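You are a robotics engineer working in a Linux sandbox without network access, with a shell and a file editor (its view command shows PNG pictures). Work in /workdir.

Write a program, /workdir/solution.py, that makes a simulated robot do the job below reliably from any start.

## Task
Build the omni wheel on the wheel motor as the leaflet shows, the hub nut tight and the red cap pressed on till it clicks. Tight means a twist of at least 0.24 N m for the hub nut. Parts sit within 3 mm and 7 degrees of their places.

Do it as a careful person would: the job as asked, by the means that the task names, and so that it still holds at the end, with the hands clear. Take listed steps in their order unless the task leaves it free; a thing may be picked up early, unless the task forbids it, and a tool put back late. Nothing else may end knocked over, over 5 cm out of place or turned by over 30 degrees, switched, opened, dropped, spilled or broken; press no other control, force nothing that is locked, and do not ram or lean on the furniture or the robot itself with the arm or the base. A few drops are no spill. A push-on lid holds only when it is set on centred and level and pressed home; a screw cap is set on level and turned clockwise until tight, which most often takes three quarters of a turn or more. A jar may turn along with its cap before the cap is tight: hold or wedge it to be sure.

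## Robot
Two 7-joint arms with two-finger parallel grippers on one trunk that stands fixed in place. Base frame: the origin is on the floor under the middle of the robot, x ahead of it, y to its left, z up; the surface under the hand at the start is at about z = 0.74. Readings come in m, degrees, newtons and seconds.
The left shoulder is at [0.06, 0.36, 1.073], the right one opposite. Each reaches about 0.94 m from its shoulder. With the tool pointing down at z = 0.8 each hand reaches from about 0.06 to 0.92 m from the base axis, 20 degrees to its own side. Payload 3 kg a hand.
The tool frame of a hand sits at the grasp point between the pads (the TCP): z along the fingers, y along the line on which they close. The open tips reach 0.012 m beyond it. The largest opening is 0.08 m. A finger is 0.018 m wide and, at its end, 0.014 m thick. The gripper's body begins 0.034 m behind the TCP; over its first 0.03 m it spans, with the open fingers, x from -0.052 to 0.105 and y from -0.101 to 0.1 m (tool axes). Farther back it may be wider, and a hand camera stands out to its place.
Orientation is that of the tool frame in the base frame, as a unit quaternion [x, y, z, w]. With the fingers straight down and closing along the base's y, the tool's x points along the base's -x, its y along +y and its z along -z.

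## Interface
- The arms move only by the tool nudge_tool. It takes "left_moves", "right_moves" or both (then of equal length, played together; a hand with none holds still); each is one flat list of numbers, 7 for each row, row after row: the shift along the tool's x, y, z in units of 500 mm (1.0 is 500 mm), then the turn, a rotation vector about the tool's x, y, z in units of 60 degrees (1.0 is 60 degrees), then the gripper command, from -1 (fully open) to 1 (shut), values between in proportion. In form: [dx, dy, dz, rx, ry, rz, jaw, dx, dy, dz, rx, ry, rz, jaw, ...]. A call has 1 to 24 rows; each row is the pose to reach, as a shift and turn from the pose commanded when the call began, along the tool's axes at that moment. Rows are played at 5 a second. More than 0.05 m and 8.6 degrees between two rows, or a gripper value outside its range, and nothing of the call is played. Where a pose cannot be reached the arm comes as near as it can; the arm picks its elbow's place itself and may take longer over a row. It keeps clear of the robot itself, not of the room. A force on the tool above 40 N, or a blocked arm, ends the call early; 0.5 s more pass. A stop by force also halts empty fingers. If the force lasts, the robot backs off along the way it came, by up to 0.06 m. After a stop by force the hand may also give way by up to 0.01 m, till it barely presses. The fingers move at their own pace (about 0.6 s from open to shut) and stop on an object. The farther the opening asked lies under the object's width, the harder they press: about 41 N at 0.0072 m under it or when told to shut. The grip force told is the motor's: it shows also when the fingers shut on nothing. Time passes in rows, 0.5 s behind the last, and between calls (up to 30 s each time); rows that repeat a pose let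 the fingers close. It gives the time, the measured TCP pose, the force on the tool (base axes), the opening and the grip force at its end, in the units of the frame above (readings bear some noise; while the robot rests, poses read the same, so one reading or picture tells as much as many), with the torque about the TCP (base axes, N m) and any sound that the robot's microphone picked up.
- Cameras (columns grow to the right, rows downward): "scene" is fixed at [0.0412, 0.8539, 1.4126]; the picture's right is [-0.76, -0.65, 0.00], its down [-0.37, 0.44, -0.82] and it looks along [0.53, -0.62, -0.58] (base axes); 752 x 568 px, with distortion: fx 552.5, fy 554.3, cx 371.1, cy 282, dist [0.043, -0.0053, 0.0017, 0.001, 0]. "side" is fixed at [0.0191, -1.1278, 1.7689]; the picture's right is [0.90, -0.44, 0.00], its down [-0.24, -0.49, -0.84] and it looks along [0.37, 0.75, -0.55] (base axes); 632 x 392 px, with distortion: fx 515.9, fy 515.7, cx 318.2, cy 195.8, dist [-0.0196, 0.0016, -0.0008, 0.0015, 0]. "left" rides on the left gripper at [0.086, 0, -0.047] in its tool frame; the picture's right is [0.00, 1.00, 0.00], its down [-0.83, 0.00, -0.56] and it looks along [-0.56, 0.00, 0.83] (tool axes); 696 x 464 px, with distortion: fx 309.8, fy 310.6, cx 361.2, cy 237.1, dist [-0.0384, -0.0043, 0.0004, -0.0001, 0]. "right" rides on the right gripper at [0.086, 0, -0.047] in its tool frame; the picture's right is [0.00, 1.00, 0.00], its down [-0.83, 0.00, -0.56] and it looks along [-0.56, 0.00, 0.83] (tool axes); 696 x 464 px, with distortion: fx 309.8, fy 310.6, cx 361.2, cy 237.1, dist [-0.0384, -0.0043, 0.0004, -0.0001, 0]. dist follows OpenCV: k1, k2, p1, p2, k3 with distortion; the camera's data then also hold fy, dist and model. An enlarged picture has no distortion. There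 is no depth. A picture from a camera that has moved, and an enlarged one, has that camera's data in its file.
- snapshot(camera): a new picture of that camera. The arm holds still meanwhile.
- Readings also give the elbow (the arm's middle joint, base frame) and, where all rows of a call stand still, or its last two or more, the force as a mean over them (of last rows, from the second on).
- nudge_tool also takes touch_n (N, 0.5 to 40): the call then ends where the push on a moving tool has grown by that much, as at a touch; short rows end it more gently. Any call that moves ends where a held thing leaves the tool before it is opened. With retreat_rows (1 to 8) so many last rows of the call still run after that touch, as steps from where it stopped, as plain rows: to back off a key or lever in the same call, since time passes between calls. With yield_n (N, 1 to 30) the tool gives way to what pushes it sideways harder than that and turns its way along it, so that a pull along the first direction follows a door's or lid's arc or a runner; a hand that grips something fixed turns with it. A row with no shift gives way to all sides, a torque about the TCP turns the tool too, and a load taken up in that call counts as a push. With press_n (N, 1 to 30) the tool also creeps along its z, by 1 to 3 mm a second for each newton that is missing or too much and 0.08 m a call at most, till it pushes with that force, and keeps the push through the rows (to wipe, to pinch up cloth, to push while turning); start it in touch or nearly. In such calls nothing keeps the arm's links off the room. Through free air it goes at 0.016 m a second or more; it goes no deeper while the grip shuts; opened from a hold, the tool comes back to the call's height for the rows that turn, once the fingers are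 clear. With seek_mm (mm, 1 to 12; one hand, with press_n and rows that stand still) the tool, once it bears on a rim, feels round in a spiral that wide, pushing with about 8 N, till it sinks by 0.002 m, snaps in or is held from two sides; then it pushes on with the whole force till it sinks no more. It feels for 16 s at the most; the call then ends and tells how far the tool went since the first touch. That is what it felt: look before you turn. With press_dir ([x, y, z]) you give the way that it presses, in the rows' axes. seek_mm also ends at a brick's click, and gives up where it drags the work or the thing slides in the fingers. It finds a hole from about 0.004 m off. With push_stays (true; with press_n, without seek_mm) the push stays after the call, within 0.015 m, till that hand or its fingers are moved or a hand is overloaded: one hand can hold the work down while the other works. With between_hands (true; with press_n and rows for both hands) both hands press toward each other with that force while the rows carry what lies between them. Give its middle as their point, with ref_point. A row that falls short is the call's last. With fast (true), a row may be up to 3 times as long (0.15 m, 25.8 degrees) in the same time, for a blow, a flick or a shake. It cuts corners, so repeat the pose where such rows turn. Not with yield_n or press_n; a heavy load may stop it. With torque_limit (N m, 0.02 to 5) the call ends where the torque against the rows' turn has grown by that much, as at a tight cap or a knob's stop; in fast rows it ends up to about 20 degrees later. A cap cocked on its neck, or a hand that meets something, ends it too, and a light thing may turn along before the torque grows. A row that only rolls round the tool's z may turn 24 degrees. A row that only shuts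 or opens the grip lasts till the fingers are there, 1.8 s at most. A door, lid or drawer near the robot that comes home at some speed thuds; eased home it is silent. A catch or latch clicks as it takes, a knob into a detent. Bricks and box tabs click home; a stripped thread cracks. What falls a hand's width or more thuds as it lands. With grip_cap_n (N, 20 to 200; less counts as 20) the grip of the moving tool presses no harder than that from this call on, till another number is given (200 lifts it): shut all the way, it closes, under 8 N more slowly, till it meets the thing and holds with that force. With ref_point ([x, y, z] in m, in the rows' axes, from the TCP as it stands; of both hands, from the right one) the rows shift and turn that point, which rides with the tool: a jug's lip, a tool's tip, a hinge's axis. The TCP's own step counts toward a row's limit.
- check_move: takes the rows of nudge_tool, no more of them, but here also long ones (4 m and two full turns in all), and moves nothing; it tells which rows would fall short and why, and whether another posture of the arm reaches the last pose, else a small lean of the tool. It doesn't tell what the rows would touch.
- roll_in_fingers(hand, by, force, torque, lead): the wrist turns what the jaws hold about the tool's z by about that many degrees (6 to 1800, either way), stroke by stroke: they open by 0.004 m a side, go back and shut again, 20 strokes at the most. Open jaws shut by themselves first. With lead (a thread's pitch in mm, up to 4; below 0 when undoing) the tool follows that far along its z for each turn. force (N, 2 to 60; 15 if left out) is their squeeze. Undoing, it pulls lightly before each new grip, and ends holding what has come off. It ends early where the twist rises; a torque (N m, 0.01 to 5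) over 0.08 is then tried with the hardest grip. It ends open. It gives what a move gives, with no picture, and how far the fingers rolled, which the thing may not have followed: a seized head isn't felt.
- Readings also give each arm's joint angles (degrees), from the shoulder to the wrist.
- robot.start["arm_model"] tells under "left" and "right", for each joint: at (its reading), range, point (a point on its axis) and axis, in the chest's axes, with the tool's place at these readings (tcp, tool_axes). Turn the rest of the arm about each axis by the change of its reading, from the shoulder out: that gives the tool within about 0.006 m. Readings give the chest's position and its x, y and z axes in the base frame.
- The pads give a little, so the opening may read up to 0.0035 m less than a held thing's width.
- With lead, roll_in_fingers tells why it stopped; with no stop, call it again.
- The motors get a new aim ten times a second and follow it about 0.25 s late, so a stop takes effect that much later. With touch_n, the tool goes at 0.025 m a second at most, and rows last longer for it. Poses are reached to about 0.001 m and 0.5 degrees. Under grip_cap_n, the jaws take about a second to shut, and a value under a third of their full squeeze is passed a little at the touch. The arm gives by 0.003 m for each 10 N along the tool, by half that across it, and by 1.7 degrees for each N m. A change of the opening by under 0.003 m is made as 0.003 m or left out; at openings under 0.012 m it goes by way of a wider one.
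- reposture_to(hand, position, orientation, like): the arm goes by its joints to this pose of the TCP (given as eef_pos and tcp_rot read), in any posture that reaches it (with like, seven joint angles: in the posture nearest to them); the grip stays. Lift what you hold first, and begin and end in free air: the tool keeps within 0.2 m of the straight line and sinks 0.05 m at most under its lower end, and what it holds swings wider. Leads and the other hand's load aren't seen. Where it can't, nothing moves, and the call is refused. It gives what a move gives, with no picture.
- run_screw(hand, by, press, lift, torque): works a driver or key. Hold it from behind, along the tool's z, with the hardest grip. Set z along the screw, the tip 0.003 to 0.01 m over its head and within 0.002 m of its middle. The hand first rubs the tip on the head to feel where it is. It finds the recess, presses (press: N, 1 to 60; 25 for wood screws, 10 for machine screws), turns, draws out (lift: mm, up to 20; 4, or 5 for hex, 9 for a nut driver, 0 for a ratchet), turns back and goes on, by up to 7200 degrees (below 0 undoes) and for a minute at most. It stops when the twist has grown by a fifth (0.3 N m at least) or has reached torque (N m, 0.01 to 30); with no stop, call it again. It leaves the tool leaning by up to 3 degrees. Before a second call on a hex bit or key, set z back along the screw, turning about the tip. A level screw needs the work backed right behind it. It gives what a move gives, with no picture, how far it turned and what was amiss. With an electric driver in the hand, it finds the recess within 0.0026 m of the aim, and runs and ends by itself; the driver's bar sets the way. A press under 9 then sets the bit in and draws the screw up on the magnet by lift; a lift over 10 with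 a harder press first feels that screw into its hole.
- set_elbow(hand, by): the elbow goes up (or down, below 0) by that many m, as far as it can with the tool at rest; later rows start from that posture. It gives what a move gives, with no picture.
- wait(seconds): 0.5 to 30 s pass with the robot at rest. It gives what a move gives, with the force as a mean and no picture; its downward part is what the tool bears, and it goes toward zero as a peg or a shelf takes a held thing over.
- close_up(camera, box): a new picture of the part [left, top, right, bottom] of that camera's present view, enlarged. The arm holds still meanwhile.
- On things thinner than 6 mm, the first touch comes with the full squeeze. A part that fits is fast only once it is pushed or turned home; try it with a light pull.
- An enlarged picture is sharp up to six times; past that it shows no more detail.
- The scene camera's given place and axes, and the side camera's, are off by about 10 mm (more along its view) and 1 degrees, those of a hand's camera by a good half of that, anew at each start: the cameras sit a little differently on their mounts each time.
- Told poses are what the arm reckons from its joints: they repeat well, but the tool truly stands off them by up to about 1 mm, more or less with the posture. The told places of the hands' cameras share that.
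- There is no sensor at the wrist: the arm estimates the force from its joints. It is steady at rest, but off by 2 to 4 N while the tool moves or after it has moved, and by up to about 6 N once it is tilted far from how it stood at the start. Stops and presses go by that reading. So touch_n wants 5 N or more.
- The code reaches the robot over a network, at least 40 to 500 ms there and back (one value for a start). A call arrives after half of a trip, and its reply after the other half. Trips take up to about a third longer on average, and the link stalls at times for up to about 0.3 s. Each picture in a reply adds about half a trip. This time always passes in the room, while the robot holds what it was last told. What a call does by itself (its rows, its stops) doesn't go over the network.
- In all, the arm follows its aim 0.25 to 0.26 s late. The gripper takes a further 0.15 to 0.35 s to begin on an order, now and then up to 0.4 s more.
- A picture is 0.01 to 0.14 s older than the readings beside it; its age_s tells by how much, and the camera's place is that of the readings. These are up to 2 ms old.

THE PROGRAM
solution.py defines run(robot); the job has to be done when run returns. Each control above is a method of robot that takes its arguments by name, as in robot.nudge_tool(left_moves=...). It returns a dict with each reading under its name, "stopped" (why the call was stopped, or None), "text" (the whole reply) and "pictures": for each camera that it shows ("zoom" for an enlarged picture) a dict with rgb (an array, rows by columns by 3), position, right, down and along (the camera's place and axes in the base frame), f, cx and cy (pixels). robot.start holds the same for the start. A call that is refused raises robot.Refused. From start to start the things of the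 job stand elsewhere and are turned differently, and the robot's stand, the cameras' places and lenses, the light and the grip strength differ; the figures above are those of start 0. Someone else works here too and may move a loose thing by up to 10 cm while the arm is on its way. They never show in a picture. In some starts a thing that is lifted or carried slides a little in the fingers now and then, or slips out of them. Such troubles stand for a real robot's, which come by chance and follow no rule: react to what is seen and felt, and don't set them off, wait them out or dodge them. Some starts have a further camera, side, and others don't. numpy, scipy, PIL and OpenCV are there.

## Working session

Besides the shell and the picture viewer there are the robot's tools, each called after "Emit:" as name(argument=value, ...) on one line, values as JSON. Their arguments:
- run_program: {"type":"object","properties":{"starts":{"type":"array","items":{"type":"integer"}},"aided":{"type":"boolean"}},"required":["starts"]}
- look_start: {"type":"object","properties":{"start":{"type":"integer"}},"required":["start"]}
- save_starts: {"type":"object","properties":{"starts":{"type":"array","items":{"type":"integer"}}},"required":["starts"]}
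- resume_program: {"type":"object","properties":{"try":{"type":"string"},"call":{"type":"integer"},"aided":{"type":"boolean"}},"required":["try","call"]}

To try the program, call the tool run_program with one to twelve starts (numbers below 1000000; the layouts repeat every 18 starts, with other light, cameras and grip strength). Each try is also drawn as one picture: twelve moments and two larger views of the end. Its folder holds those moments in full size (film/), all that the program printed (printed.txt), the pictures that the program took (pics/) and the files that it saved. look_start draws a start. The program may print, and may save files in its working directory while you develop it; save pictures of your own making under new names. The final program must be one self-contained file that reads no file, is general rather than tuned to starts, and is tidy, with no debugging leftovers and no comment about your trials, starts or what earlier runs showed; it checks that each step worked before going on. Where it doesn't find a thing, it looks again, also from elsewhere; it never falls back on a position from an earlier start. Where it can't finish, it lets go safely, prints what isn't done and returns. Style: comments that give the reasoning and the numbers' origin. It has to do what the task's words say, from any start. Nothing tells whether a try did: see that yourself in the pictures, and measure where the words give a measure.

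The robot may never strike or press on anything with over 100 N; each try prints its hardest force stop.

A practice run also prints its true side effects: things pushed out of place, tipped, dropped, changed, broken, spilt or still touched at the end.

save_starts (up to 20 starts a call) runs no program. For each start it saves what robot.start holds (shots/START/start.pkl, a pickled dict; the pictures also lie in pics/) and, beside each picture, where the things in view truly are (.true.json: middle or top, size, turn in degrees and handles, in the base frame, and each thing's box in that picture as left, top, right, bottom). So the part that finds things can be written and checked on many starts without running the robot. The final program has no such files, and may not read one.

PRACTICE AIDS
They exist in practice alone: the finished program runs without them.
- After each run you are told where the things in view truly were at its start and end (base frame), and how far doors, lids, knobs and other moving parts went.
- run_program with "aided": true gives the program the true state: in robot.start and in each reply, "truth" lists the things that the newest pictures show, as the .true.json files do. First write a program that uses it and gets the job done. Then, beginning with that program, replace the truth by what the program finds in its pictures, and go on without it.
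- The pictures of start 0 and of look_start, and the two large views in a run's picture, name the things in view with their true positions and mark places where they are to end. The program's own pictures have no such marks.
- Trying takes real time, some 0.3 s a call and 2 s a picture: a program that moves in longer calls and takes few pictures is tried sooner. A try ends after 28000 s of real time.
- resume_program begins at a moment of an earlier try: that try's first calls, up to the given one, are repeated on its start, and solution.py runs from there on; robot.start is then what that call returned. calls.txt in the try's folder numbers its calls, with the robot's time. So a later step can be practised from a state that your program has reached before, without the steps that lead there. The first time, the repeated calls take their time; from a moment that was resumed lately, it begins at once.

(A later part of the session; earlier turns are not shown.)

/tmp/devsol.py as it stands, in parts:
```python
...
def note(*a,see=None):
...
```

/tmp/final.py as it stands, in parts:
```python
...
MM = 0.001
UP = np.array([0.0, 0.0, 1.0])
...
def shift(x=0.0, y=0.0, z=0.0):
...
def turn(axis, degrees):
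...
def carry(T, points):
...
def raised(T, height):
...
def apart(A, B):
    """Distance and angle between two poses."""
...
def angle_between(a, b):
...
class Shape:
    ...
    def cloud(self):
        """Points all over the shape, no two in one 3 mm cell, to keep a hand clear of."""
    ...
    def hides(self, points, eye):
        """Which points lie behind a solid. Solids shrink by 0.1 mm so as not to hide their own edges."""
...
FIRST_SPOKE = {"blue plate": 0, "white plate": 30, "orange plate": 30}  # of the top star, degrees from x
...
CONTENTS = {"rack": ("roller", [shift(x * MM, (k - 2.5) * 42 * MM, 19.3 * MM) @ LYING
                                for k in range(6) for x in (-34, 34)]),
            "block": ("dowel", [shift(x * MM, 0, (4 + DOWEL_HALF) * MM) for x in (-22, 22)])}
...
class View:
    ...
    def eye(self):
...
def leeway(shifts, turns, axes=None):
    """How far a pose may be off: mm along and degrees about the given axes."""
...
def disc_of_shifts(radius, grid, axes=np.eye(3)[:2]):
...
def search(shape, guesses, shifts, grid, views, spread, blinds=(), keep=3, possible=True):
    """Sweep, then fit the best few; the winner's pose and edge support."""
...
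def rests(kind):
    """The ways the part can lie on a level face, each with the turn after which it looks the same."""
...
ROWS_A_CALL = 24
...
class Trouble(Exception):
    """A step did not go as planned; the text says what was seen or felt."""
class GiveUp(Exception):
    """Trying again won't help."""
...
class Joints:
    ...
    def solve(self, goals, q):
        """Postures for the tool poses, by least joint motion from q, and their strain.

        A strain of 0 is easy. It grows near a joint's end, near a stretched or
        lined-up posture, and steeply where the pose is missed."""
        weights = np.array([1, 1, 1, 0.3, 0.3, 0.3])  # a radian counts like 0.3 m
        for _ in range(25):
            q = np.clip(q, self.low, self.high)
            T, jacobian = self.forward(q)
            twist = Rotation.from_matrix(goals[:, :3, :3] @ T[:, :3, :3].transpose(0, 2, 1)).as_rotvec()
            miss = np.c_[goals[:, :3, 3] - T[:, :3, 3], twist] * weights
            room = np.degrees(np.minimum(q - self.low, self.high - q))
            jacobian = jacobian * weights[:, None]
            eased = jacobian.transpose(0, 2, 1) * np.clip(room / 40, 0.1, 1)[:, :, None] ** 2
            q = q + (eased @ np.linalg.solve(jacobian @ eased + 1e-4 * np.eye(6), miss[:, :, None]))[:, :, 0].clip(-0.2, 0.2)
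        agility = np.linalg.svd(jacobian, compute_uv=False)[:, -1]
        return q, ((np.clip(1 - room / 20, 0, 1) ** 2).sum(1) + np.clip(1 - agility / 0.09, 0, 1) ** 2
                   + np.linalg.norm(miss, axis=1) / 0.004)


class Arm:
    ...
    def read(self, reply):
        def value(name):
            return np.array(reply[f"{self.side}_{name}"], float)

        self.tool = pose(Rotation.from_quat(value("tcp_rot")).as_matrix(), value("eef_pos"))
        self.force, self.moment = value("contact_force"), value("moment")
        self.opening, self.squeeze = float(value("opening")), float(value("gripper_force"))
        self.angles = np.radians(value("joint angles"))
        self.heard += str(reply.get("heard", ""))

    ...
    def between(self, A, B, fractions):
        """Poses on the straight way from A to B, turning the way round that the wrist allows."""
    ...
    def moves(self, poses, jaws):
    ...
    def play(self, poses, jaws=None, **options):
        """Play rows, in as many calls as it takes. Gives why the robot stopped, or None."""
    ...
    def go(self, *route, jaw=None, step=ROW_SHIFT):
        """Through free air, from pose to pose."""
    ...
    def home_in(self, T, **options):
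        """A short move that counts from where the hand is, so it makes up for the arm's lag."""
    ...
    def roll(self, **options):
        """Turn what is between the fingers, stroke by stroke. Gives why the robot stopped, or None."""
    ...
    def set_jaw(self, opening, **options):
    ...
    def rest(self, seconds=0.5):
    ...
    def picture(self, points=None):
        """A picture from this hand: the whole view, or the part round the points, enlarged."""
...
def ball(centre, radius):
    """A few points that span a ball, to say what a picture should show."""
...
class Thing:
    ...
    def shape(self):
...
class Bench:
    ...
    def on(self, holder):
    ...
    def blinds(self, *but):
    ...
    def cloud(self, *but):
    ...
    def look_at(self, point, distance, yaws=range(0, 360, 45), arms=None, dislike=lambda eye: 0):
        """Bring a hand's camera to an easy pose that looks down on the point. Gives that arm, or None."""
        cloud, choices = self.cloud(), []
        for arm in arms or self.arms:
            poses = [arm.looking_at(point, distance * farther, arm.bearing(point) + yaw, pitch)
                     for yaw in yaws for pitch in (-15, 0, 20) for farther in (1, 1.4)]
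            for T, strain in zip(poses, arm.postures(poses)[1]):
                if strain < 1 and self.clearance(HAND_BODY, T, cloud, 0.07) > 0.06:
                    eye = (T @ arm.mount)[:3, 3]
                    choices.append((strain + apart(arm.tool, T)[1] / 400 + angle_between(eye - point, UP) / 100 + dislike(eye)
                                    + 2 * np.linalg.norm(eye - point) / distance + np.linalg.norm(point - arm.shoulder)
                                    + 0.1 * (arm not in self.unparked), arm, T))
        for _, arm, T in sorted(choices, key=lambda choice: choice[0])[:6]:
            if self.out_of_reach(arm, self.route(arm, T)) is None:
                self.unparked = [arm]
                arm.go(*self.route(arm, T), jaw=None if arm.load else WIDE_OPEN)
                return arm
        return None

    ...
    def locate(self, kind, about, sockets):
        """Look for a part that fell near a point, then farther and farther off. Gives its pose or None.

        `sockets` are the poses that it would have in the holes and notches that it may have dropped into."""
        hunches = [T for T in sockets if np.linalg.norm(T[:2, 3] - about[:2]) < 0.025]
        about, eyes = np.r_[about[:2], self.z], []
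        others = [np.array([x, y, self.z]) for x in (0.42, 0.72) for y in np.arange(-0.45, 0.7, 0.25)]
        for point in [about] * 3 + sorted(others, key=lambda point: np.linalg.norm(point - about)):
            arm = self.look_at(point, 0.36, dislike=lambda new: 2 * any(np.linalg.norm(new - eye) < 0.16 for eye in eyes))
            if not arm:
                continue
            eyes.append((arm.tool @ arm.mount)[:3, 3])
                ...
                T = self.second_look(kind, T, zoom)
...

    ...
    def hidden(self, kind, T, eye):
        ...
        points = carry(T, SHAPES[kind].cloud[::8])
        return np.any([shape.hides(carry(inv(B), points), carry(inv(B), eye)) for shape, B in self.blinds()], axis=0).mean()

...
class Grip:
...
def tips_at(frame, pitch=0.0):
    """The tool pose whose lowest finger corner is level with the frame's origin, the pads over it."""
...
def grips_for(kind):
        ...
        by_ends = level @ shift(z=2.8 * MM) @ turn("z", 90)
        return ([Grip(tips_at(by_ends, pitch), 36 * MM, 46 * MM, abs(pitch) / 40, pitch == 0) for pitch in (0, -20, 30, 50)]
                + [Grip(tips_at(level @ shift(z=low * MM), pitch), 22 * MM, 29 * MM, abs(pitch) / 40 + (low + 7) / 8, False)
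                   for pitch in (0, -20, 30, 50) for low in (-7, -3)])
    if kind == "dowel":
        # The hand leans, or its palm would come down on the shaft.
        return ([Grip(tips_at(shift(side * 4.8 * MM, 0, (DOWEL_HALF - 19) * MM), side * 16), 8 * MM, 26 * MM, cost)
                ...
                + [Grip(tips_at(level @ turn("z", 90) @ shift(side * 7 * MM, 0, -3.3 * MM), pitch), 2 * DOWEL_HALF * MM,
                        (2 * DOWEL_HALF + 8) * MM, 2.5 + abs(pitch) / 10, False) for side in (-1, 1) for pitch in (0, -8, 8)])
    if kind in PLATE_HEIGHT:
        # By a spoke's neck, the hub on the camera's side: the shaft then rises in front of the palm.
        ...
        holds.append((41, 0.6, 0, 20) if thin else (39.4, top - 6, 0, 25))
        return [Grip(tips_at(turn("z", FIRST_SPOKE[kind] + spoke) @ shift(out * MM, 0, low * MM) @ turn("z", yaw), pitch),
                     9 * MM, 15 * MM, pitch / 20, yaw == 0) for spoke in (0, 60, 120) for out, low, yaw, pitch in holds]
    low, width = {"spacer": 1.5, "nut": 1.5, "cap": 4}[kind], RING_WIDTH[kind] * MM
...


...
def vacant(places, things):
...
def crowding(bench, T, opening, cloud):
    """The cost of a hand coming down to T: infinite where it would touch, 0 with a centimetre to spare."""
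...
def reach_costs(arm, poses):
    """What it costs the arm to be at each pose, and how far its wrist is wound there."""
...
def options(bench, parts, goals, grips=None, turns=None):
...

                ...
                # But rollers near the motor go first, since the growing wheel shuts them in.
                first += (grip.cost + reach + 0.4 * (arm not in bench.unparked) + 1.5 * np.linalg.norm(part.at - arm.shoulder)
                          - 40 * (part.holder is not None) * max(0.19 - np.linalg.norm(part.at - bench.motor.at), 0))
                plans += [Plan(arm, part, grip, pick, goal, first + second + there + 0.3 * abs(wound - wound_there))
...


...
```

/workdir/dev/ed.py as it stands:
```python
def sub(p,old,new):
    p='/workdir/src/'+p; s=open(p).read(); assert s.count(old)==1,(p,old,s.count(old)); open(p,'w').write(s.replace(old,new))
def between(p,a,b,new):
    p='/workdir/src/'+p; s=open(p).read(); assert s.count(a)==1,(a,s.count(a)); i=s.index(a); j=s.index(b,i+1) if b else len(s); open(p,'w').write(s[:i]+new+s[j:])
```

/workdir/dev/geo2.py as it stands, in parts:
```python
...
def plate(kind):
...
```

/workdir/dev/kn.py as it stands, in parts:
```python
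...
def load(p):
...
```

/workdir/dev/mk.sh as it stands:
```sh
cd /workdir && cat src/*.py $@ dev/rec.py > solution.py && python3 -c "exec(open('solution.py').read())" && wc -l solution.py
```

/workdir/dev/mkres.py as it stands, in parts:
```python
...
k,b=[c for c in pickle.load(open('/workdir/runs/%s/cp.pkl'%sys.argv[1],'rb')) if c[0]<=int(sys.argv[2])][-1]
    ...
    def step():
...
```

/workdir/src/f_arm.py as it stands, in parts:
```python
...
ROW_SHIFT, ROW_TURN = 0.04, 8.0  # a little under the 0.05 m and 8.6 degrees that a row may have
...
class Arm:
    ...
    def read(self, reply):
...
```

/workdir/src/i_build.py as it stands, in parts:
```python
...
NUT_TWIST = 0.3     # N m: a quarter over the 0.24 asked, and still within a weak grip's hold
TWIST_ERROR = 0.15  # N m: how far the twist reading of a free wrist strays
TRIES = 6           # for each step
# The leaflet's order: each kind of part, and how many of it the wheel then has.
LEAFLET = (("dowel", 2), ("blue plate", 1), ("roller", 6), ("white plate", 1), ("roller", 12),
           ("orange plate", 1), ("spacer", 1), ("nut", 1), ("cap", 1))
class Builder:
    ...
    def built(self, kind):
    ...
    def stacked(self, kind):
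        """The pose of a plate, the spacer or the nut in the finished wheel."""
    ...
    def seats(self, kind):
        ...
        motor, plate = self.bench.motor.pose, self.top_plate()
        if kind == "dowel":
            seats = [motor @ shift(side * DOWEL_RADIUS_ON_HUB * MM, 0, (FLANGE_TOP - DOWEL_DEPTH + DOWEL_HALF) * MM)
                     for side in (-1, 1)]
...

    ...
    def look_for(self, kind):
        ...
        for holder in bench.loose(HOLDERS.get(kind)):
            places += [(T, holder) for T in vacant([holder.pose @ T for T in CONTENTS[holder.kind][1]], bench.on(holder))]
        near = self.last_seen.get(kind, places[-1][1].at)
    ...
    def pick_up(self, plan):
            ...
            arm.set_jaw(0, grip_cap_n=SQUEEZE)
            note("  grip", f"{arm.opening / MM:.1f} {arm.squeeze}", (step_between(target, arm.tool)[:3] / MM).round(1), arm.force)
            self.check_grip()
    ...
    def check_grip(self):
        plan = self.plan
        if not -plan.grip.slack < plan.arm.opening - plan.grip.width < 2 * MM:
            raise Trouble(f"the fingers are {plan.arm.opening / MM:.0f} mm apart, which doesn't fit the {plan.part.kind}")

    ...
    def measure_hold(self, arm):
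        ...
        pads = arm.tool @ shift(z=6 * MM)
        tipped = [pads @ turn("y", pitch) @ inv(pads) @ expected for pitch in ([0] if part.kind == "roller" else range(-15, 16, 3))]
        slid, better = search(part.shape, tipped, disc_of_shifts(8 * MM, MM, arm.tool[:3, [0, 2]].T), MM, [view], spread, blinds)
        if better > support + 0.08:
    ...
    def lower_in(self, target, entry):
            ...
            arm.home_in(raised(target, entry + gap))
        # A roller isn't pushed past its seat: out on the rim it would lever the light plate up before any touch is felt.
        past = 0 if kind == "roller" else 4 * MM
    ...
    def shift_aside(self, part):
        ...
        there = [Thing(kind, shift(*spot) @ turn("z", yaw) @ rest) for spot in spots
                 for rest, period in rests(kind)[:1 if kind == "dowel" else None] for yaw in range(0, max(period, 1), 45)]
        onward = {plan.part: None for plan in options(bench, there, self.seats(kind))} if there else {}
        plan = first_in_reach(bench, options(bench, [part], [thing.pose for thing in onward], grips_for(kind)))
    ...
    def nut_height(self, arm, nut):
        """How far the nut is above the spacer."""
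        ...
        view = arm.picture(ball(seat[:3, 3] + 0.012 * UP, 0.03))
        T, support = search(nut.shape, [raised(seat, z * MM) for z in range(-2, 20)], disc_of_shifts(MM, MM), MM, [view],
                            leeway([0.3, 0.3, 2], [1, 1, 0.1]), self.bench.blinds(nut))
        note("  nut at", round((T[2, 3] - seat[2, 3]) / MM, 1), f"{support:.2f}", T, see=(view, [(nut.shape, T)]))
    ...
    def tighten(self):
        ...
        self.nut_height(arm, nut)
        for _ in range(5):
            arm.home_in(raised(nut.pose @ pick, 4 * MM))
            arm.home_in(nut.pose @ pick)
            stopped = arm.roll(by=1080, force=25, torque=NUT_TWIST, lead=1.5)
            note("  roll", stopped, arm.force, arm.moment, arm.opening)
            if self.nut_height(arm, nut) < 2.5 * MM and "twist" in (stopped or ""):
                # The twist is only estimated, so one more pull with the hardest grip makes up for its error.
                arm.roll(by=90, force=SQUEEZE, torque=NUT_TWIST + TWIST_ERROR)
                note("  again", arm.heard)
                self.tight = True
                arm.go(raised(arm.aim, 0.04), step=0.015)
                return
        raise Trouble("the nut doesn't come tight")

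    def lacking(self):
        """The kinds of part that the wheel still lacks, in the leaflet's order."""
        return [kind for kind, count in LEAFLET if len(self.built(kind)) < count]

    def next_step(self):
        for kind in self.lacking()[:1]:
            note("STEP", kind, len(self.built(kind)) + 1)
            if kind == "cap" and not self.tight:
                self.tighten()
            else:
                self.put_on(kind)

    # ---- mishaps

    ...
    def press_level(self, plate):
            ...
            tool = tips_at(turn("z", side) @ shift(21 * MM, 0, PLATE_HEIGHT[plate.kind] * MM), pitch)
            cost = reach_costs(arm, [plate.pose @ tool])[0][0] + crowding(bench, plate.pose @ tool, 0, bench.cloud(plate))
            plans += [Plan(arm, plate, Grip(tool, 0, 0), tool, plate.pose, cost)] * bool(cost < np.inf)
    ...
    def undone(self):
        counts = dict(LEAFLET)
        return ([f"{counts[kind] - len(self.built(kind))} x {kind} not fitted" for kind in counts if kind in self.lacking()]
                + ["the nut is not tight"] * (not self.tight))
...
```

```bash
cd /workdir && python3 - <<'EOF'
import sys; sys.path.insert(0,'dev')
from ed import *
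between('i_build.py','''        for _ in range(5):
            arm.home_in(raised(nut.pose @ pick, 4 * MM))''','''    def lacking(self)''','''        for _ in range(5):
            for gap in (4 * MM, 0):
                arm.home_in(raised(nut.pose @ pick, gap))
            stopped = arm.roll(by=1080, force=25, torque=NUT_TWIST, lead=1.5)
            arm.set_jaw(plan.grip.opening)  # a stop by force leaves the fingers shut
            note("  roll", stopped, arm.force, arm.opening)
            if self.nut_height(arm, nut) < 2.5 * MM and "twist" in (stopped or ""):
                self.tight = self.wring(arm, nut.pose @ pick, plan.grip.opening)
            if self.tight:
                arm.go(raised(arm.aim, 0.04), step=0.015)
                return
        raise Trouble("the nut doesn't come tight")

    @staticmethod
    def wring(arm, T, opening):
        """The twist reading may be 0.1 N m off, so turn on slowly till the fingers slip round the knurl.

        That takes about 0.018 N m for each newton of squeeze: 0.36 with a grip of half strength, 0.54 at most."""
        for gap in (4 * MM, 0):
            arm.home_in(raised(T, gap))
        arm.set_jaw(0, grip_cap_n=30)
        stopped = arm.play([arm.aim @ turn("z", angle) for angle in np.linspace(3, 72, ROWS_A_CALL)])
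        note("  wring", stopped, arm.force, arm.opening, arm.heard)
        arm.set_jaw(opening)
        return not stopped

''')
sub('i_build.py','''TWIST_ERROR = 0.15  # N m: how far the twist reading of a free wrist strays
''','')
sub('i_build.py',' {arm.squeeze}"','"')
sub('f_arm.py','''        self.force, self.moment = value("contact_force"), value("moment")
        self.opening, self.squeeze = float(value("opening")), float(value("gripper_force"))
''','''        self.force, self.opening = value("contact_force"), float(value("opening"))
''')
# long lines
sub('f_arm.py','''            q = q + (eased @ np.linalg.solve(jacobian @ eased + 1e-4 * np.eye(6), miss[:, :, None]))[:, :, 0].clip(-0.2, 0.2)
''','''            step = eased @ np.linalg.solve(jacobian @ eased + 1e-4 * np.eye(6), miss[:, :, None])
            q = q + step[:, :, 0].clip(-0.2, 0.2)
''')
sub('g_bench.py','''                    choices.append((strain + apart(arm.tool, T)[1] / 400 + angle_between(eye - point, UP) / 100 + dislike(eye)
                                    + 2 * np.linalg.norm(eye - point) / distance + np.linalg.norm(point - arm.shoulder)
                                    + 0.1 * (arm not in self.unparked), arm, T))''','''                    choices.append((strain + apart(arm.tool, T)[1] / 400 + angle_between(eye - point, UP) / 100
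                                    + 2 * np.linalg.norm(eye - point) / distance + np.linalg.norm(point - arm.shoulder)
                                    + 0.1 * (arm not in self.unparked) + dislike(eye), arm, T))''')
sub('g_bench.py','''            arm = self.look_at(point, 0.36, dislike=lambda new: 2 * any(np.linalg.norm(new - eye) < 0.16 for eye in eyes))''','''            arm = self.look_at(point, 0.36,
                               dislike=lambda new: 2 * any(np.linalg.norm(new - eye) < 0.16 for eye in eyes))''')
sub('g_bench.py','''        return np.any([shape.hides(carry(inv(B), points), carry(inv(B), eye)) for shape, B in self.blinds()], axis=0).mean()''','''        behind = [shape.hides(carry(inv(B), points), carry(inv(B), eye)) for shape, B in self.blinds()]
        return np.any(behind, axis=0).mean()''')
between('h_plan.py','''        return ([Grip(tips_at(by_ends, pitch)''','''    if kind == "dowel":
        # The hand''','''        return ([Grip(tips_at(by_ends, pitch), 36 * MM, 46 * MM, abs(pitch) / 40, pitch == 0)
                 for pitch in (0, -20, 30, 50)]
                + [Grip(tips_at(level @ shift(z=low * MM), pitch), 22 * MM, 29 * MM, abs(pitch) / 40 + cost, False)
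                   for pitch in (0, -20, 30, 50) for low, cost in ((-7, 0), (-3, 0.5))])
''')
sub('h_plan.py','''2.5 + abs(pitch) / 10, False) for side in (-1, 1) for pitch in (0, -8, 8)])''','''2.5 + abs(pitch) / 10, False)
                   for side in (-1, 1) for pitch in (0, -8, 8)])''')
sub('h_plan.py','''        return [Grip(tips_at(turn("z", FIRST_SPOKE[kind] + spoke) @ shift(out * MM, 0, low * MM) @ turn("z", yaw), pitch),
                     9 * MM, 15 * MM, pitch / 20, yaw == 0) for spoke in (0, 60, 120) for out, low, yaw, pitch in holds]''','''        spokes = [turn("z", FIRST_SPOKE[kind] + angle) for angle in (0, 60, 120)]
        return [Grip(tips_at(spoke @ shift(out * MM, 0, low * MM) @ turn("z", yaw), pitch),
                     9 * MM, 15 * MM, pitch / 20, yaw == 0) for spoke in spokes for out, low, yaw, pitch in holds]''')
sub('h_plan.py','''0.4 * (arm not in bench.unparked) + 1.5 * np.linalg.norm(part.at - arm.shoulder)''','''0.4 * (arm not in bench.unparked)
                          + 1.5 * np.linalg.norm(part.at - arm.shoulder)''')
sub('i_build.py','''            places += [(T, holder) for T in vacant([holder.pose @ T for T in CONTENTS[holder.kind][1]], bench.on(holder))]''','''            sockets = [holder.pose @ T for T in CONTENTS[holder.kind][1]]
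            places += [(T, holder) for T in vacant(sockets, bench.on(holder))]''')
sub('i_build.py','''        plan = self.plan
        if not -plan.grip.slack < plan.arm.opening - plan.grip.width < 2 * MM:
            raise Trouble(f"the fingers are {plan.arm.opening / MM:.0f} mm apart, which doesn't fit the {plan.part.kind}")''','''        opening, grip = self.plan.arm.opening, self.plan.grip
        if not -grip.slack < opening - grip.width < 2 * MM:
            raise Trouble(f"the fingers are {opening / MM:.0f} mm apart, which doesn't fit the {self.plan.part.kind}")''')
sub('i_build.py','''        tipped = [pads @ turn("y", pitch) @ inv(pads) @ expected for pitch in ([0] if part.kind == "roller" else range(-15, 16, 3))]
        slid, better = search(part.shape, tipped, disc_of_shifts(8 * MM, MM, arm.tool[:3, [0, 2]].T), MM, [view], spread, blinds)''','''        pitches = [0] if part.kind == "roller" else range(-15, 16, 3)
        tipped = [pads @ turn("y", pitch) @ inv(pads) @ expected for pitch in pitches]
        along_pads = disc_of_shifts(8 * MM, MM, arm.tool[:3, [0, 2]].T)
        slid, better = search(part.shape, tipped, along_pads, MM, [view], spread, blinds)''')
sub('i_build.py','''out on the rim it would lever the light plate up before any touch is felt.''','''on the rim it would lever the light plate up before a touch is felt.''')
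sub('i_build.py','''                 for rest, period in rests(kind)[:1 if kind == "dowel" else None] for yaw in range(0, max(period, 1), 45)]''','''                 for rest, period in rests(kind)[:1 if kind == "dowel" else None]
                 for yaw in range(0, max(period, 1), 45)]''')
sub('i_build.py','''disc_of_shifts(MM, MM), MM, [view],
                            leeway([0.3, 0.3, 2]''','''disc_of_shifts(MM, MM), MM,
                            [view], leeway([0.3, 0.3, 2]''')
sub('i_build.py','''            cost = reach_costs(arm, [plate.pose @ tool])[0][0] + crowding(bench, plate.pose @ tool, 0, bench.cloud(plate))''','''            target = plate.pose @ tool
            cost = reach_costs(arm, [target])[0][0] + crowding(bench, target, 0, bench.cloud(plate))''')
sub('i_build.py','''        counts = dict(LEAFLET)
        return ([f"{counts[kind] - len(self.built(kind))} x {kind} not fitted" for kind in counts if kind in self.lacking()]''','''        missing = {kind: count - len(self.built(kind)) for kind, count in LEAFLET}
        return ([f"{count} x {kind} not fitted" for kind, count in missing.items() if count > 0]''')
EOF
python3 dev/final.py /tmp/final.py && python3 dev/lint.py /tmp/final.py
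cat > dev/knurl.py <<'EOF'

def prepare(b):
    old=Builder.wring
    def pic(arm,T):
        arm.home_in(raised(T,4*MM)); arm.home_in(T); arm.home_in(T); arm.rest(); arm.picture(ball(b.stacked('nut')[:3,3]+0.012*UP,0.022))
    def wring(arm,T,o):
        pic(arm,T); old(arm,T,o); pic(arm,T); old(arm,T,o); pic(arm,T)
        # how hard is it to undo?
        def mz(): return b.robot.wait(seconds=0.5)[arm.side+'_moment'][2]
        free=[]
        for k in range(4): free.append(b.robot.nudge_tool(**arm.moves([arm.aim@turn('z',2)],[o]))[arm.side+'_moment'][2])
        arm.set_jaw(0,grip_cap_n=200); m=[]
        for k in range(18):
            r=b.robot.nudge_tool(**arm.moves([arm.aim@turn('z',2)],[0])); m.append((r[arm.side+'_moment'][2],round(r[arm.side+'_opening']*1e3,1)))
        note('MOM',free,m); arm.rest(); arm.aim=arm.tool; arm.set_jaw(o); pic(arm,T)
        raise GiveUp('end of test')
    Builder.wring=staticmethod(wring)
EOF
python3 dev/mkres.py 029_start63 503 dev/knurl.py
```

```text
/tmp/final.py 2202 lines
const _
def run
undefined []
2326 solution.py
resume at call 503 False
```

Emit:
resume_program(try="029_start63", call=503)

```text
start 63: the program ran to its end; ended at 1598 s after 120 calls; force stops 0; side effects: none; picture: runs/035_start63/film.png
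truly, at the start (base frame, m): blue star plate middle [0.51, 0.289, 0.746], turned -165.0 degrees; white star plate middle [0.475, 0.508, 0.751], turned 86.0 degrees; orange star plate middle [0.721, 0.405, 0.747], turned -76.0 degrees; rubber roller middle [0.575, -0.013, 0.759], turned -16.0 degrees; rubber roller middle [0.563, -0.054, 0.759], turned -16.0 degrees; rubber roller middle [0.551, -0.094, 0.759], turned -16.0 degrees; rubber roller middle [0.54, -0.134, 0.759], turned -16.0 degrees; rubber roller middle [0.528, -0.175, 0.759], turned -16.0 degrees; rubber roller middle [0.517, -0.215, 0.759], turned -16.0 degrees; rubber roller middle [0.64, -0.032, 0.759], turned -16.0 degrees; rubber roller middle [0.628, -0.073, 0.759], turned -16.0 degrees; rubber roller middle [0.617, -0.113, 0.759], turned -16.0 degrees; rubber roller middle [0.605, -0.153, 0.759], turned -16.0 degrees; rubber roller middle [0.594, -0.194, 0.759], turned -16.0 degrees; rubber roller middle [0.582, -0.234, 0.759], turned -16.0 degrees; drive dowel middle [0.75, -0.123, 0.772], turned -96.0 degrees
truly, at the end (base frame, m): blue star plate middle [0.665, 0.14, 0.798], turned -88.0 degrees; white star plate middle [0.665, 0.14, 0.815], turned 92.0 degrees; orange star plate middle [0.665, 0.14, 0.833], turned -88.0 degrees; rubber roller middle [0.695, 0.194, 0.801], turned -28.0 degrees; rubber roller middle [0.604, 0.138, 0.801], turned 91.0 degrees; rubber roller middle [0.727, 0.141, 0.801], turned -88.0 degrees; rubber roller middle [0.663, 0.203, 0.823], turned 2.0 degrees; rubber roller middle [0.698, 0.087, 0.801], turned 32.0 degrees; rubber roller middle [0.635, 0.086, 0.801], turned -28.0 degrees; rubber roller middle [0.633, 0.192, 0.801], turned 32.0 degrees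; rubber roller middle [0.61, 0.169, 0.823], turned 61.0 degrees; rubber roller middle [0.718, 0.173, 0.823], turned -59.0 degrees; rubber roller middle [0.719, 0.111, 0.823], turned -118.0 degrees; rubber roller middle [0.613, 0.108, 0.823], turned -58.0 degrees; rubber roller middle [0.667, 0.079, 0.823], turned 2.0 degrees; drive dowel middle [0.665, 0.121, 0.81], turned -15.0 degrees
```

```bash
cd /workdir && grep -h "rolled\|wring\|MOM\|rror\|heard" runs/035*/notes.txt | cut -c1-430; python3 dev/kn.py "[('035_start63',(0.665,0.14),4)]"
```

```text
9 1013s    TEXT fingers rolled: 1080.0 | strokes: 7
14 1088s    TEXT fingers rolled: 1080.0 | strokes: 7
19 1159s    TEXT fingers rolled: 721.0 | strokes: 7
24 1241s    TEXT fingers rolled: 328.0 | strokes: 9
29 1318s    TEXT fingers rolled: 258.0 | strokes: 10
44 1404s    TEXT fingers rolled: 241.0 | strokes: 10
49 1440s    TEXT fingers rolled: 2.0 | strokes: 5 | stopped: the arm has no room for the strokes
54 1476s    TEXT fingers rolled: 2.0 | strokes: 5 | stopped: the arm has no room for the strokes
59 1510s    TEXT fingers rolled: 2.0 | strokes: 5 | stopped: the arm has no room for the strokes
64 1542s    TEXT fingers rolled: 2.0 | strokes: 5 | stopped: the arm has no room for the strokes
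035_start63 616 s0.76 ph 2.1 q0.65
035_start63 621 s0.76 ph 1.3 q0.65
035_start63 627 s0.80 ph 1.1 q0.64
035_start63 632 s0.80 ph 0.6 q0.62
```

View /workdir/dev/s.png

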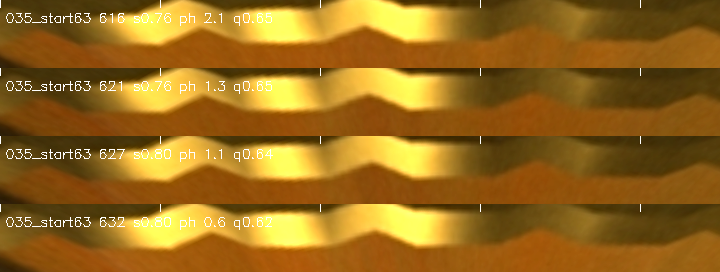

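```bash
cd /workdir && grep -v "TEXT" runs/035*/notes.txt | cut -c1-330 | sed -n 8,60p; python3 - <<'EOF'
import pickle
L=pickle.load(open('/workdir/runs/035_start63/log.pkl','rb'))
for i,(n,a,r) in enumerate(L):
    if n=='roll_in_fingers': print(i,L[i-1][2]['left_joint angles'],r['left_joint angles'],r['fingers rolled'])
EOF
```

```text
15 1090s   roll None [ 1.6 -0.2  0.8] 0.0477
16 1090s   nut at 1.2 0.83 [664.5 140.7 850.6] y89.7 t1.1
20 1160s   roll None [ 1.3 -0.9  0.6] 0.0471
21 1160s   nut at 1.9 0.83 [665.2 139.6 851.3] y89.7 t0.5
25 1242s   roll None [ 2.4 -0.3  0.2] 0.0477
26 1242s   nut at 2.0 0.83 [664.8 139.8 851.4] y89.7 t0.1
30 1320s   roll None [1.9 0.2 0.6] 0.0477
31 1320s   nut at 1.9 0.88 [665.3 139.5 851.3] y89.7 t0.4
31 1320s TROUBLE the nut doesn't come tight
31 1320s === checkpoint
35 1327s STEP cap 1
36 1327s plan nut left cost -2.10 of 1152 -60/0 -60/0
40 1336s   wheel orange plate 0.79 [664.7 139.7 826. ] y-88.0 t0.1
41 1336s   nut at 1.4 0.82 [664.8 140.2 851.4] y89.7 t0.6
45 1406s   roll None [ 2.3 -1.9  0.2] 0.048
46 1406s   nut at 2.1 0.84 [665.8 139.9 852.2] y89.7 t0.3
50 1442s   roll the arm has no room for the strokes [ 2.1 -1.9  0. ] 0.048
51 1442s   nut at 1.8 0.83 [665.6 140.6 851.8] y89.7 t0.5
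55 1478s   roll the arm has no room for the strokes [ 1.9 -2.2 -0.2] 0.048
56 1478s   nut at 2.2 0.79 [665.8 140.  852.2] y89.7 t0.2
60 1512s   roll the arm has no room for the strokes [ 2.  -1.9 -0.1] 0.048
61 1512s   nut at 2.1 0.82 [665.8 139.9 852.2] y89.7 t0.2
65 1544s   roll the arm has no room for the strokes [ 2.1 -2.  -0.4] 0.048
66 1544s   nut at 2.2 0.84 [665.8 140.  852.2] y89.7 t0.2
66 1544s TROUBLE the nut doesn't come tight
66 1544s === checkpoint
69 1549s TROUBLE the left arm stopped on its way: the arm fell short
69 1549s === checkpoint
73 1555s STEP cap 1
74 1555s   short left  (row 1: joint 7 at its end (1 is at the shoulder); short by 0.018 m and 38.0 degrees; another posture of the arm reaches the last pose)
75 1555s   short left  (row 1: joint 7 at its end (1 is at the shoulder); short by 0.018 m and 46.0 degrees; another posture of the arm reaches the last pose)
76 1555s   short left  (row 1: joint 7 at its end (1 is at the shoulder); short by 0.018 m and 31.0 degrees; another posture of the arm reaches the last pose)
77 1555s   short left  (row 1: joint 7 at its end (1 is at the shoulder); short by 0.018 m and 53.0 degrees; another posture of the arm reaches the last pose)
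78 1555s   short left  (row 1: joint 7 at its end (1 is at the shoulder); short by 0.018 m and 23.0 degrees; another posture of the arm reaches the last pose)
79 1555s   short left  (row 1: joint 7 at its end (1 is at the shoulder); short by 0.018 m and 61.0 degrees; another posture of the arm reaches the last pose)
80 1555s   short left  (row 1: joint 7 at its end (1 is at the shoulder); short by 0.018 m and 16.0 degrees; another posture of the arm reaches the last pose)
81 1555s   short left  (row 1: joint 7 at its end (1 is at the shoulder); short by 0.018 m and 68.0 degrees; another posture of the arm reaches the last pose)
82 1555s   short left  (row 1: joint 7 at its end (1 is at the shoulder); short by 0.018 m and 8.0 degrees; another posture of the arm reaches the last pose)
83 1555s   short left  (row 1: joint 7 at its end (1 is at the shoulder); short by 0.018 m and 75.0 degrees; another posture of the arm reaches the last pose)
84 1562s TROUBLE the left arm stopped on its way: the arm fell short
84 1562s === checkpoint
88 1568s STEP cap 1
89 1568s   short left  (row 1: joint 7 at its end (1 is at the shoulder); short by 0.008 m and 38.0 degrees; another posture of the arm reaches the last pose)
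90 1568s   short left  (row 1: joint 7 at its end (1 is at the shoulder); short by 0.008 m and 46.0 degrees; another posture of the arm reaches the last pose)
91 1568s   short left  (row 1: joint 7 at its end (1 is at the shoulder); short by 0.008 m and 31.0 degrees; another posture of the arm reaches the last pose)
92 1568s   short left  (row 1: joint 7 at its end (1 is at the shoulder); short by 0.008 m and 53.0 degrees; another posture of the arm reaches the last pose)
93 1568s   short left  (row 1: joint 7 at its end (1 is at the shoulder); short by 0.008 m and 23.0 degrees; another posture of the arm reaches the last pose)
94 1568s   short left  (row 1: joint 7 at its end (1 is at the shoulder); short by 0.008 m and 61.0 degrees; another posture of the arm reaches the last pose)
95 1568s   short left  (row 1: joint 7 at its end (1 is at the shoulder); short by 0.008 m and 16.0 degrees; another posture of the arm reaches the last pose)
96 1568s   short left  (row 1: joint 7 at its end (1 is at the shoulder); short by 0.008 m and 68.0 degrees; another posture of the arm reaches the last pose)
97 1568s   short left  (row 1: joint 7 at its end (1 is at the shoulder); short by 0.008 m and 8.0 degrees; another posture of the arm reaches the last pose)
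98 1568s   short left  (row 1: joint 7 at its end (1 is at the shoulder); short by 0.008 m and 75.0 degrees; another posture of the arm reaches the last pose)
99 1576s TROUBLE the left arm stopped on its way: the arm fell short
9 [58.1, 39.6, -42.5, 104.5, 34.2, 49.4, -61.0] [-17.2, 39.4, 41.4, 104.5, -33.4, 48.8, -200.1] 1080.0
14 [11.0, 31.3, 9.8, 106.1, -7.9, 43.1, -35.4] [-20.2, 41.9, 45.0, 104.1, -37.3, 49.7, -198.8] 1080.0
19 [7.7, 32.4, 13.2, 105.9, -9.9, 43.0, -34.5] [-21.2, 42.5, 46.5, 103.6, -38.8, 51.1, -205.8] 721.0
24 [-40.6, 84.6, 86.7, 100.0, -85.1, 85.7, -208.5] [-9.7, 36.2, 32.8, 104.7, -26.2, 46.9, -25.7] 328.0
29 [-9.2, 36.4, 32.1, 105.0, -26.2, 46.2, -23.8] [-28.7, 50.1, 56.9, 102.4, -49.9, 57.2, -136.4] 258.0
44 [-14.0, 38.4, 37.4, 104.8, -30.8, 47.2, -21.2] [-39.3, 74.1, 78.9, 100.6, -76.6, 76.4, -210.0] 241.0
49 [-39.3, 74.2, 78.9, 100.6, -76.6, 76.4, -210.0] [-39.6, 75.6, 79.9, 100.5, -78.0, 77.7, -210.1] 2.0
54 [-39.4, 74.9, 79.4, 100.6, -77.4, 77.1, -210.0] [-39.7, 76.3, 80.5, 100.6, -78.8, 78.4, -210.1] 2.0
59 [-39.6, 76.0, 80.2, 100.6, -78.5, 78.0, -210.0] [-39.7, 76.8, 80.9, 100.6, -79.4, 78.9, -210.1] 2.0
64 [-39.7, 76.8, 80.9, 100.6, -79.4, 78.9, -210.0] [-39.8, 77.5, 81.4, 100.5, -80.0, 79.4, -210.1] 2.0
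```

```bash
cd /workdir && python3 - <<'EOF'
import sys; sys.path.insert(0,'dev')
from ed import *
between('i_build.py','''        self.nut_height(arm, nut)
        for _ in range(5):''','''    def lacking(self)''','''        height = self.nut_height(arm, nut)
        for _ in range(8):
            arm.home_in(nut.pose @ pick)
            arm.roll(by=float(np.clip(360 * height / (LEAD * MM), 90, 1080)), force=25, torque=NUT_TWIST, lead=LEAD)
            height = self.nut_height(arm, nut)
            if height < 3 * MM:
                arm.home_in(nut.pose @ pick)
                self.tight = self.wring(arm)
            if self.tight:
                arm.go(raised(arm.aim, 0.04), step=0.015)
                return
        raise Trouble("the nut doesn't come tight")

    @staticmethod
    def wring(arm):
        """The twist reading may be 0.1 N m off, so turn on slowly. True if the nut holds and the fingers slip.

        They slip at about 0.018 N m for each newton of squeeze, which is 0.36 N m even at half the rated 41 N.
        Riding over the knurl pries them apart by 0.8 mm; on a nut that turns along they stay as they are."""
        wide, openings = arm.jaw, []
        arm.set_jaw(0, grip_cap_n=30)  # no harder, to spare the thread
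        for _ in range(12):
            arm.play([arm.aim @ turn("z", angle) for angle in (3.5, 7)])
            openings.append(arm.opening)
        note("  wring", (np.array(openings) / MM).round(1), arm.force, arm.heard)
        arm.set_jaw(wide)
        return bool((openings - np.minimum.accumulate(openings)).max() > 0.5 * MM)

''')
between('i_build.py','NUT_TWIST = ','TRIES = ','''NUT_TWIST = 0.24    # N m, as asked
LEAD = 1.5          # mm a turn, of the shaft's M10 thread
''')
between('f_arm.py','    def roll(self','    def straighten','''    def roll(self, **options):
        """Turn what is between the open fingers, stroke by stroke, and come back to where the hand was."""
        wrist = self.angles[6]
        self.read(self.robot.roll_in_fingers(hand=self.side, **options))
        self.aim = self.tool
        self.set_jaw(self.jaw)  # a stop by force leaves the fingers shut
        # The last joint covers more than a full turn, so only its own reading tells the way back.
        back = self.outward * np.degrees(self.angles[6] - wrist)
        self.play([self.aim @ turn("z", angle) for angle in np.linspace(0, back, int(abs(back) / ROW_TURN) + 2)])
        note("  rolled, wrist", np.degrees([wrist, self.angles[6]]).round(), round(back), self.force)

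''')
EOF
sed -i 's/def wring(arm,T,o):/def wring(arm):\n        T,o=arm.aim,arm.jaw/; s/pic(arm,T); old(arm,T,o); pic(arm,T); old(arm,T,o); pic(arm,T)/pic(arm,T)\n        if not old(arm): return False\n        pic(arm,T); old(arm); pic(arm,T)/' dev/knurl.py
python3 dev/mkres.py 029_start63 503 dev/knurl.py
```

```text
2335 solution.py
resume at call 503 False
```

Emit:
resume_program(try="029_start63", call=503)

```text
start 63: the program ran to its end; ended at 1208 s after 95 calls; force stops 0; side effects: none; picture: runs/036_start63/film.png
truly, at the start (base frame, m): blue star plate middle [0.51, 0.289, 0.746], turned -165.0 degrees; white star plate middle [0.475, 0.508, 0.751], turned 86.0 degrees; orange star plate middle [0.721, 0.405, 0.747], turned -76.0 degrees; rubber roller middle [0.575, -0.013, 0.759], turned -16.0 degrees; rubber roller middle [0.563, -0.054, 0.759], turned -16.0 degrees; rubber roller middle [0.551, -0.094, 0.759], turned -16.0 degrees; rubber roller middle [0.54, -0.134, 0.759], turned -16.0 degrees; rubber roller middle [0.528, -0.175, 0.759], turned -16.0 degrees; rubber roller middle [0.517, -0.215, 0.759], turned -16.0 degrees; rubber roller middle [0.64, -0.032, 0.759], turned -16.0 degrees; rubber roller middle [0.628, -0.073, 0.759], turned -16.0 degrees; rubber roller middle [0.617, -0.113, 0.759], turned -16.0 degrees; rubber roller middle [0.605, -0.153, 0.759], turned -16.0 degrees; rubber roller middle [0.594, -0.194, 0.759], turned -16.0 degrees; rubber roller middle [0.582, -0.234, 0.759], turned -16.0 degrees; drive dowel middle [0.75, -0.123, 0.772], turned -96.0 degrees
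truly, at the end (base frame, m): blue star plate middle [0.665, 0.14, 0.798], turned -88.0 degrees; white star plate middle [0.665, 0.14, 0.815], turned 92.0 degrees; orange star plate middle [0.665, 0.14, 0.833], turned -88.0 degrees; rubber roller middle [0.695, 0.194, 0.801], turned -28.0 degrees; rubber roller middle [0.604, 0.138, 0.801], turned 91.0 degrees; rubber roller middle [0.727, 0.141, 0.801], turned -88.0 degrees; rubber roller middle [0.663, 0.203, 0.823], turned 2.0 degrees; rubber roller middle [0.698, 0.087, 0.801], turned 32.0 degrees; rubber roller middle [0.635, 0.086, 0.801], turned -28.0 degrees; rubber roller middle [0.633, 0.192, 0.801], turned 32.0 degrees; rubber roller middle [0.61, 0.169, 0.823], turned 61.0 degrees; rubber roller middle [0.718, 0.173, 0.823], turned -59.0 degrees; rubber roller middle [0.719, 0.111, 0.823], turned -118.0 degrees; rubber roller middle [0.613, 0.108, 0.823], turned -58.0 degrees; rubber roller middle [0.667, 0.079, 0.823], turned 2.0 degrees; drive dowel middle [0.665, 0.121, 0.81], turned -15.0 degrees
```

```bash
cd /workdir && grep -h "rolled\|wring\|MOM\|rror\|heard\|nut at" runs/036*/notes.txt | cut -c1-430; python3 dev/kn.py "[('036_start63',(0.665,0.14),4)]"
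```

```text
6 941s   nut at 10.5 0.83 [664.3 140.5 859.9] y89.7 t0.7
8 1012s    TEXT fingers rolled: 1080.0 | strokes: 7
10 1018s   rolled, wrist [-61. -74.] -139 [ 1.3 -0.7 -0.3]
11 1018s   nut at 6.5 0.84 [665.5 139.6 855.9] y89.7 t0.1
13 1087s    TEXT fingers rolled: 1080.0 | strokes: 7
15 1094s   rolled, wrist [-36. -50.] -163 [ 1.5  0.  -0.1]
16 1094s   nut at 1.8 0.83 [665.1 140.1 851.2] y89.7 t0.5
35 1120s   wring [32.5 32.5 32.5 32.9 33.5 33.5 33.2 32.5 33.5 33.5 33.5 32.5] [ 5.1 -3.4  0.6] 
54 1149s   wring [33.5 33.5 32.9 32.9 33.5 33.5 33.2 32.5 33.2 33.5 33.5 32.5] [ 2.1 -2.6  3.3] 
83 1186s MOM [-0.28, -0.25, -0.22, -0.18] [(0.02, 33.8), (-0.05, 33.8), (-0.06, 33.5), (-0.06, 33.5), (-0.1, 33.5), (-0.15, 33.2), (-0.19, 33.2), (-0.24, 32.9), (0.0, 32.5), (0.06, 32.9), (0.09, 32.9), (0.06, 33.2), (0.03, 33.2), (0.09, 33.5), (0.07, 33.5), (0.05, 33.5), (-0.01, 33.5), (-0.04, 33.5)]
036_start63 583 s0.78 ph 4.7 q0.26
036_start63 602 s0.80 ph 8.8 q0.24
036_start63 622 s0.78 ph 9.8 q0.29
036_start63 652 s0.79 ph 12.0 q0.25
```

View /workdir/dev/s.png

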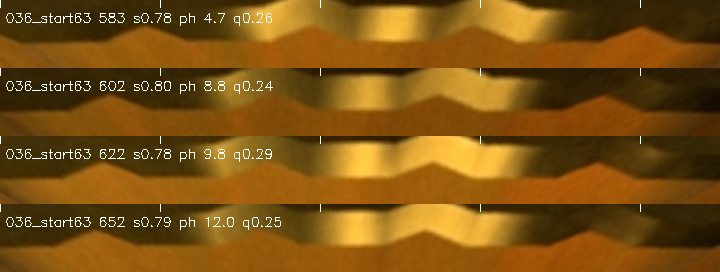

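```bash
cd /workdir && python3 - <<'EOF'
import sys; sys.path.insert(0,'dev')
from ed import *
sub('i_build.py','about 0.018 N m for each newton of squeeze, which is 0.36 N m even','about 0.015 N m for each newton of squeeze, which is 0.3 N m even')
EOF
sh dev/mk.sh
```

```text
2300 solution.py
```

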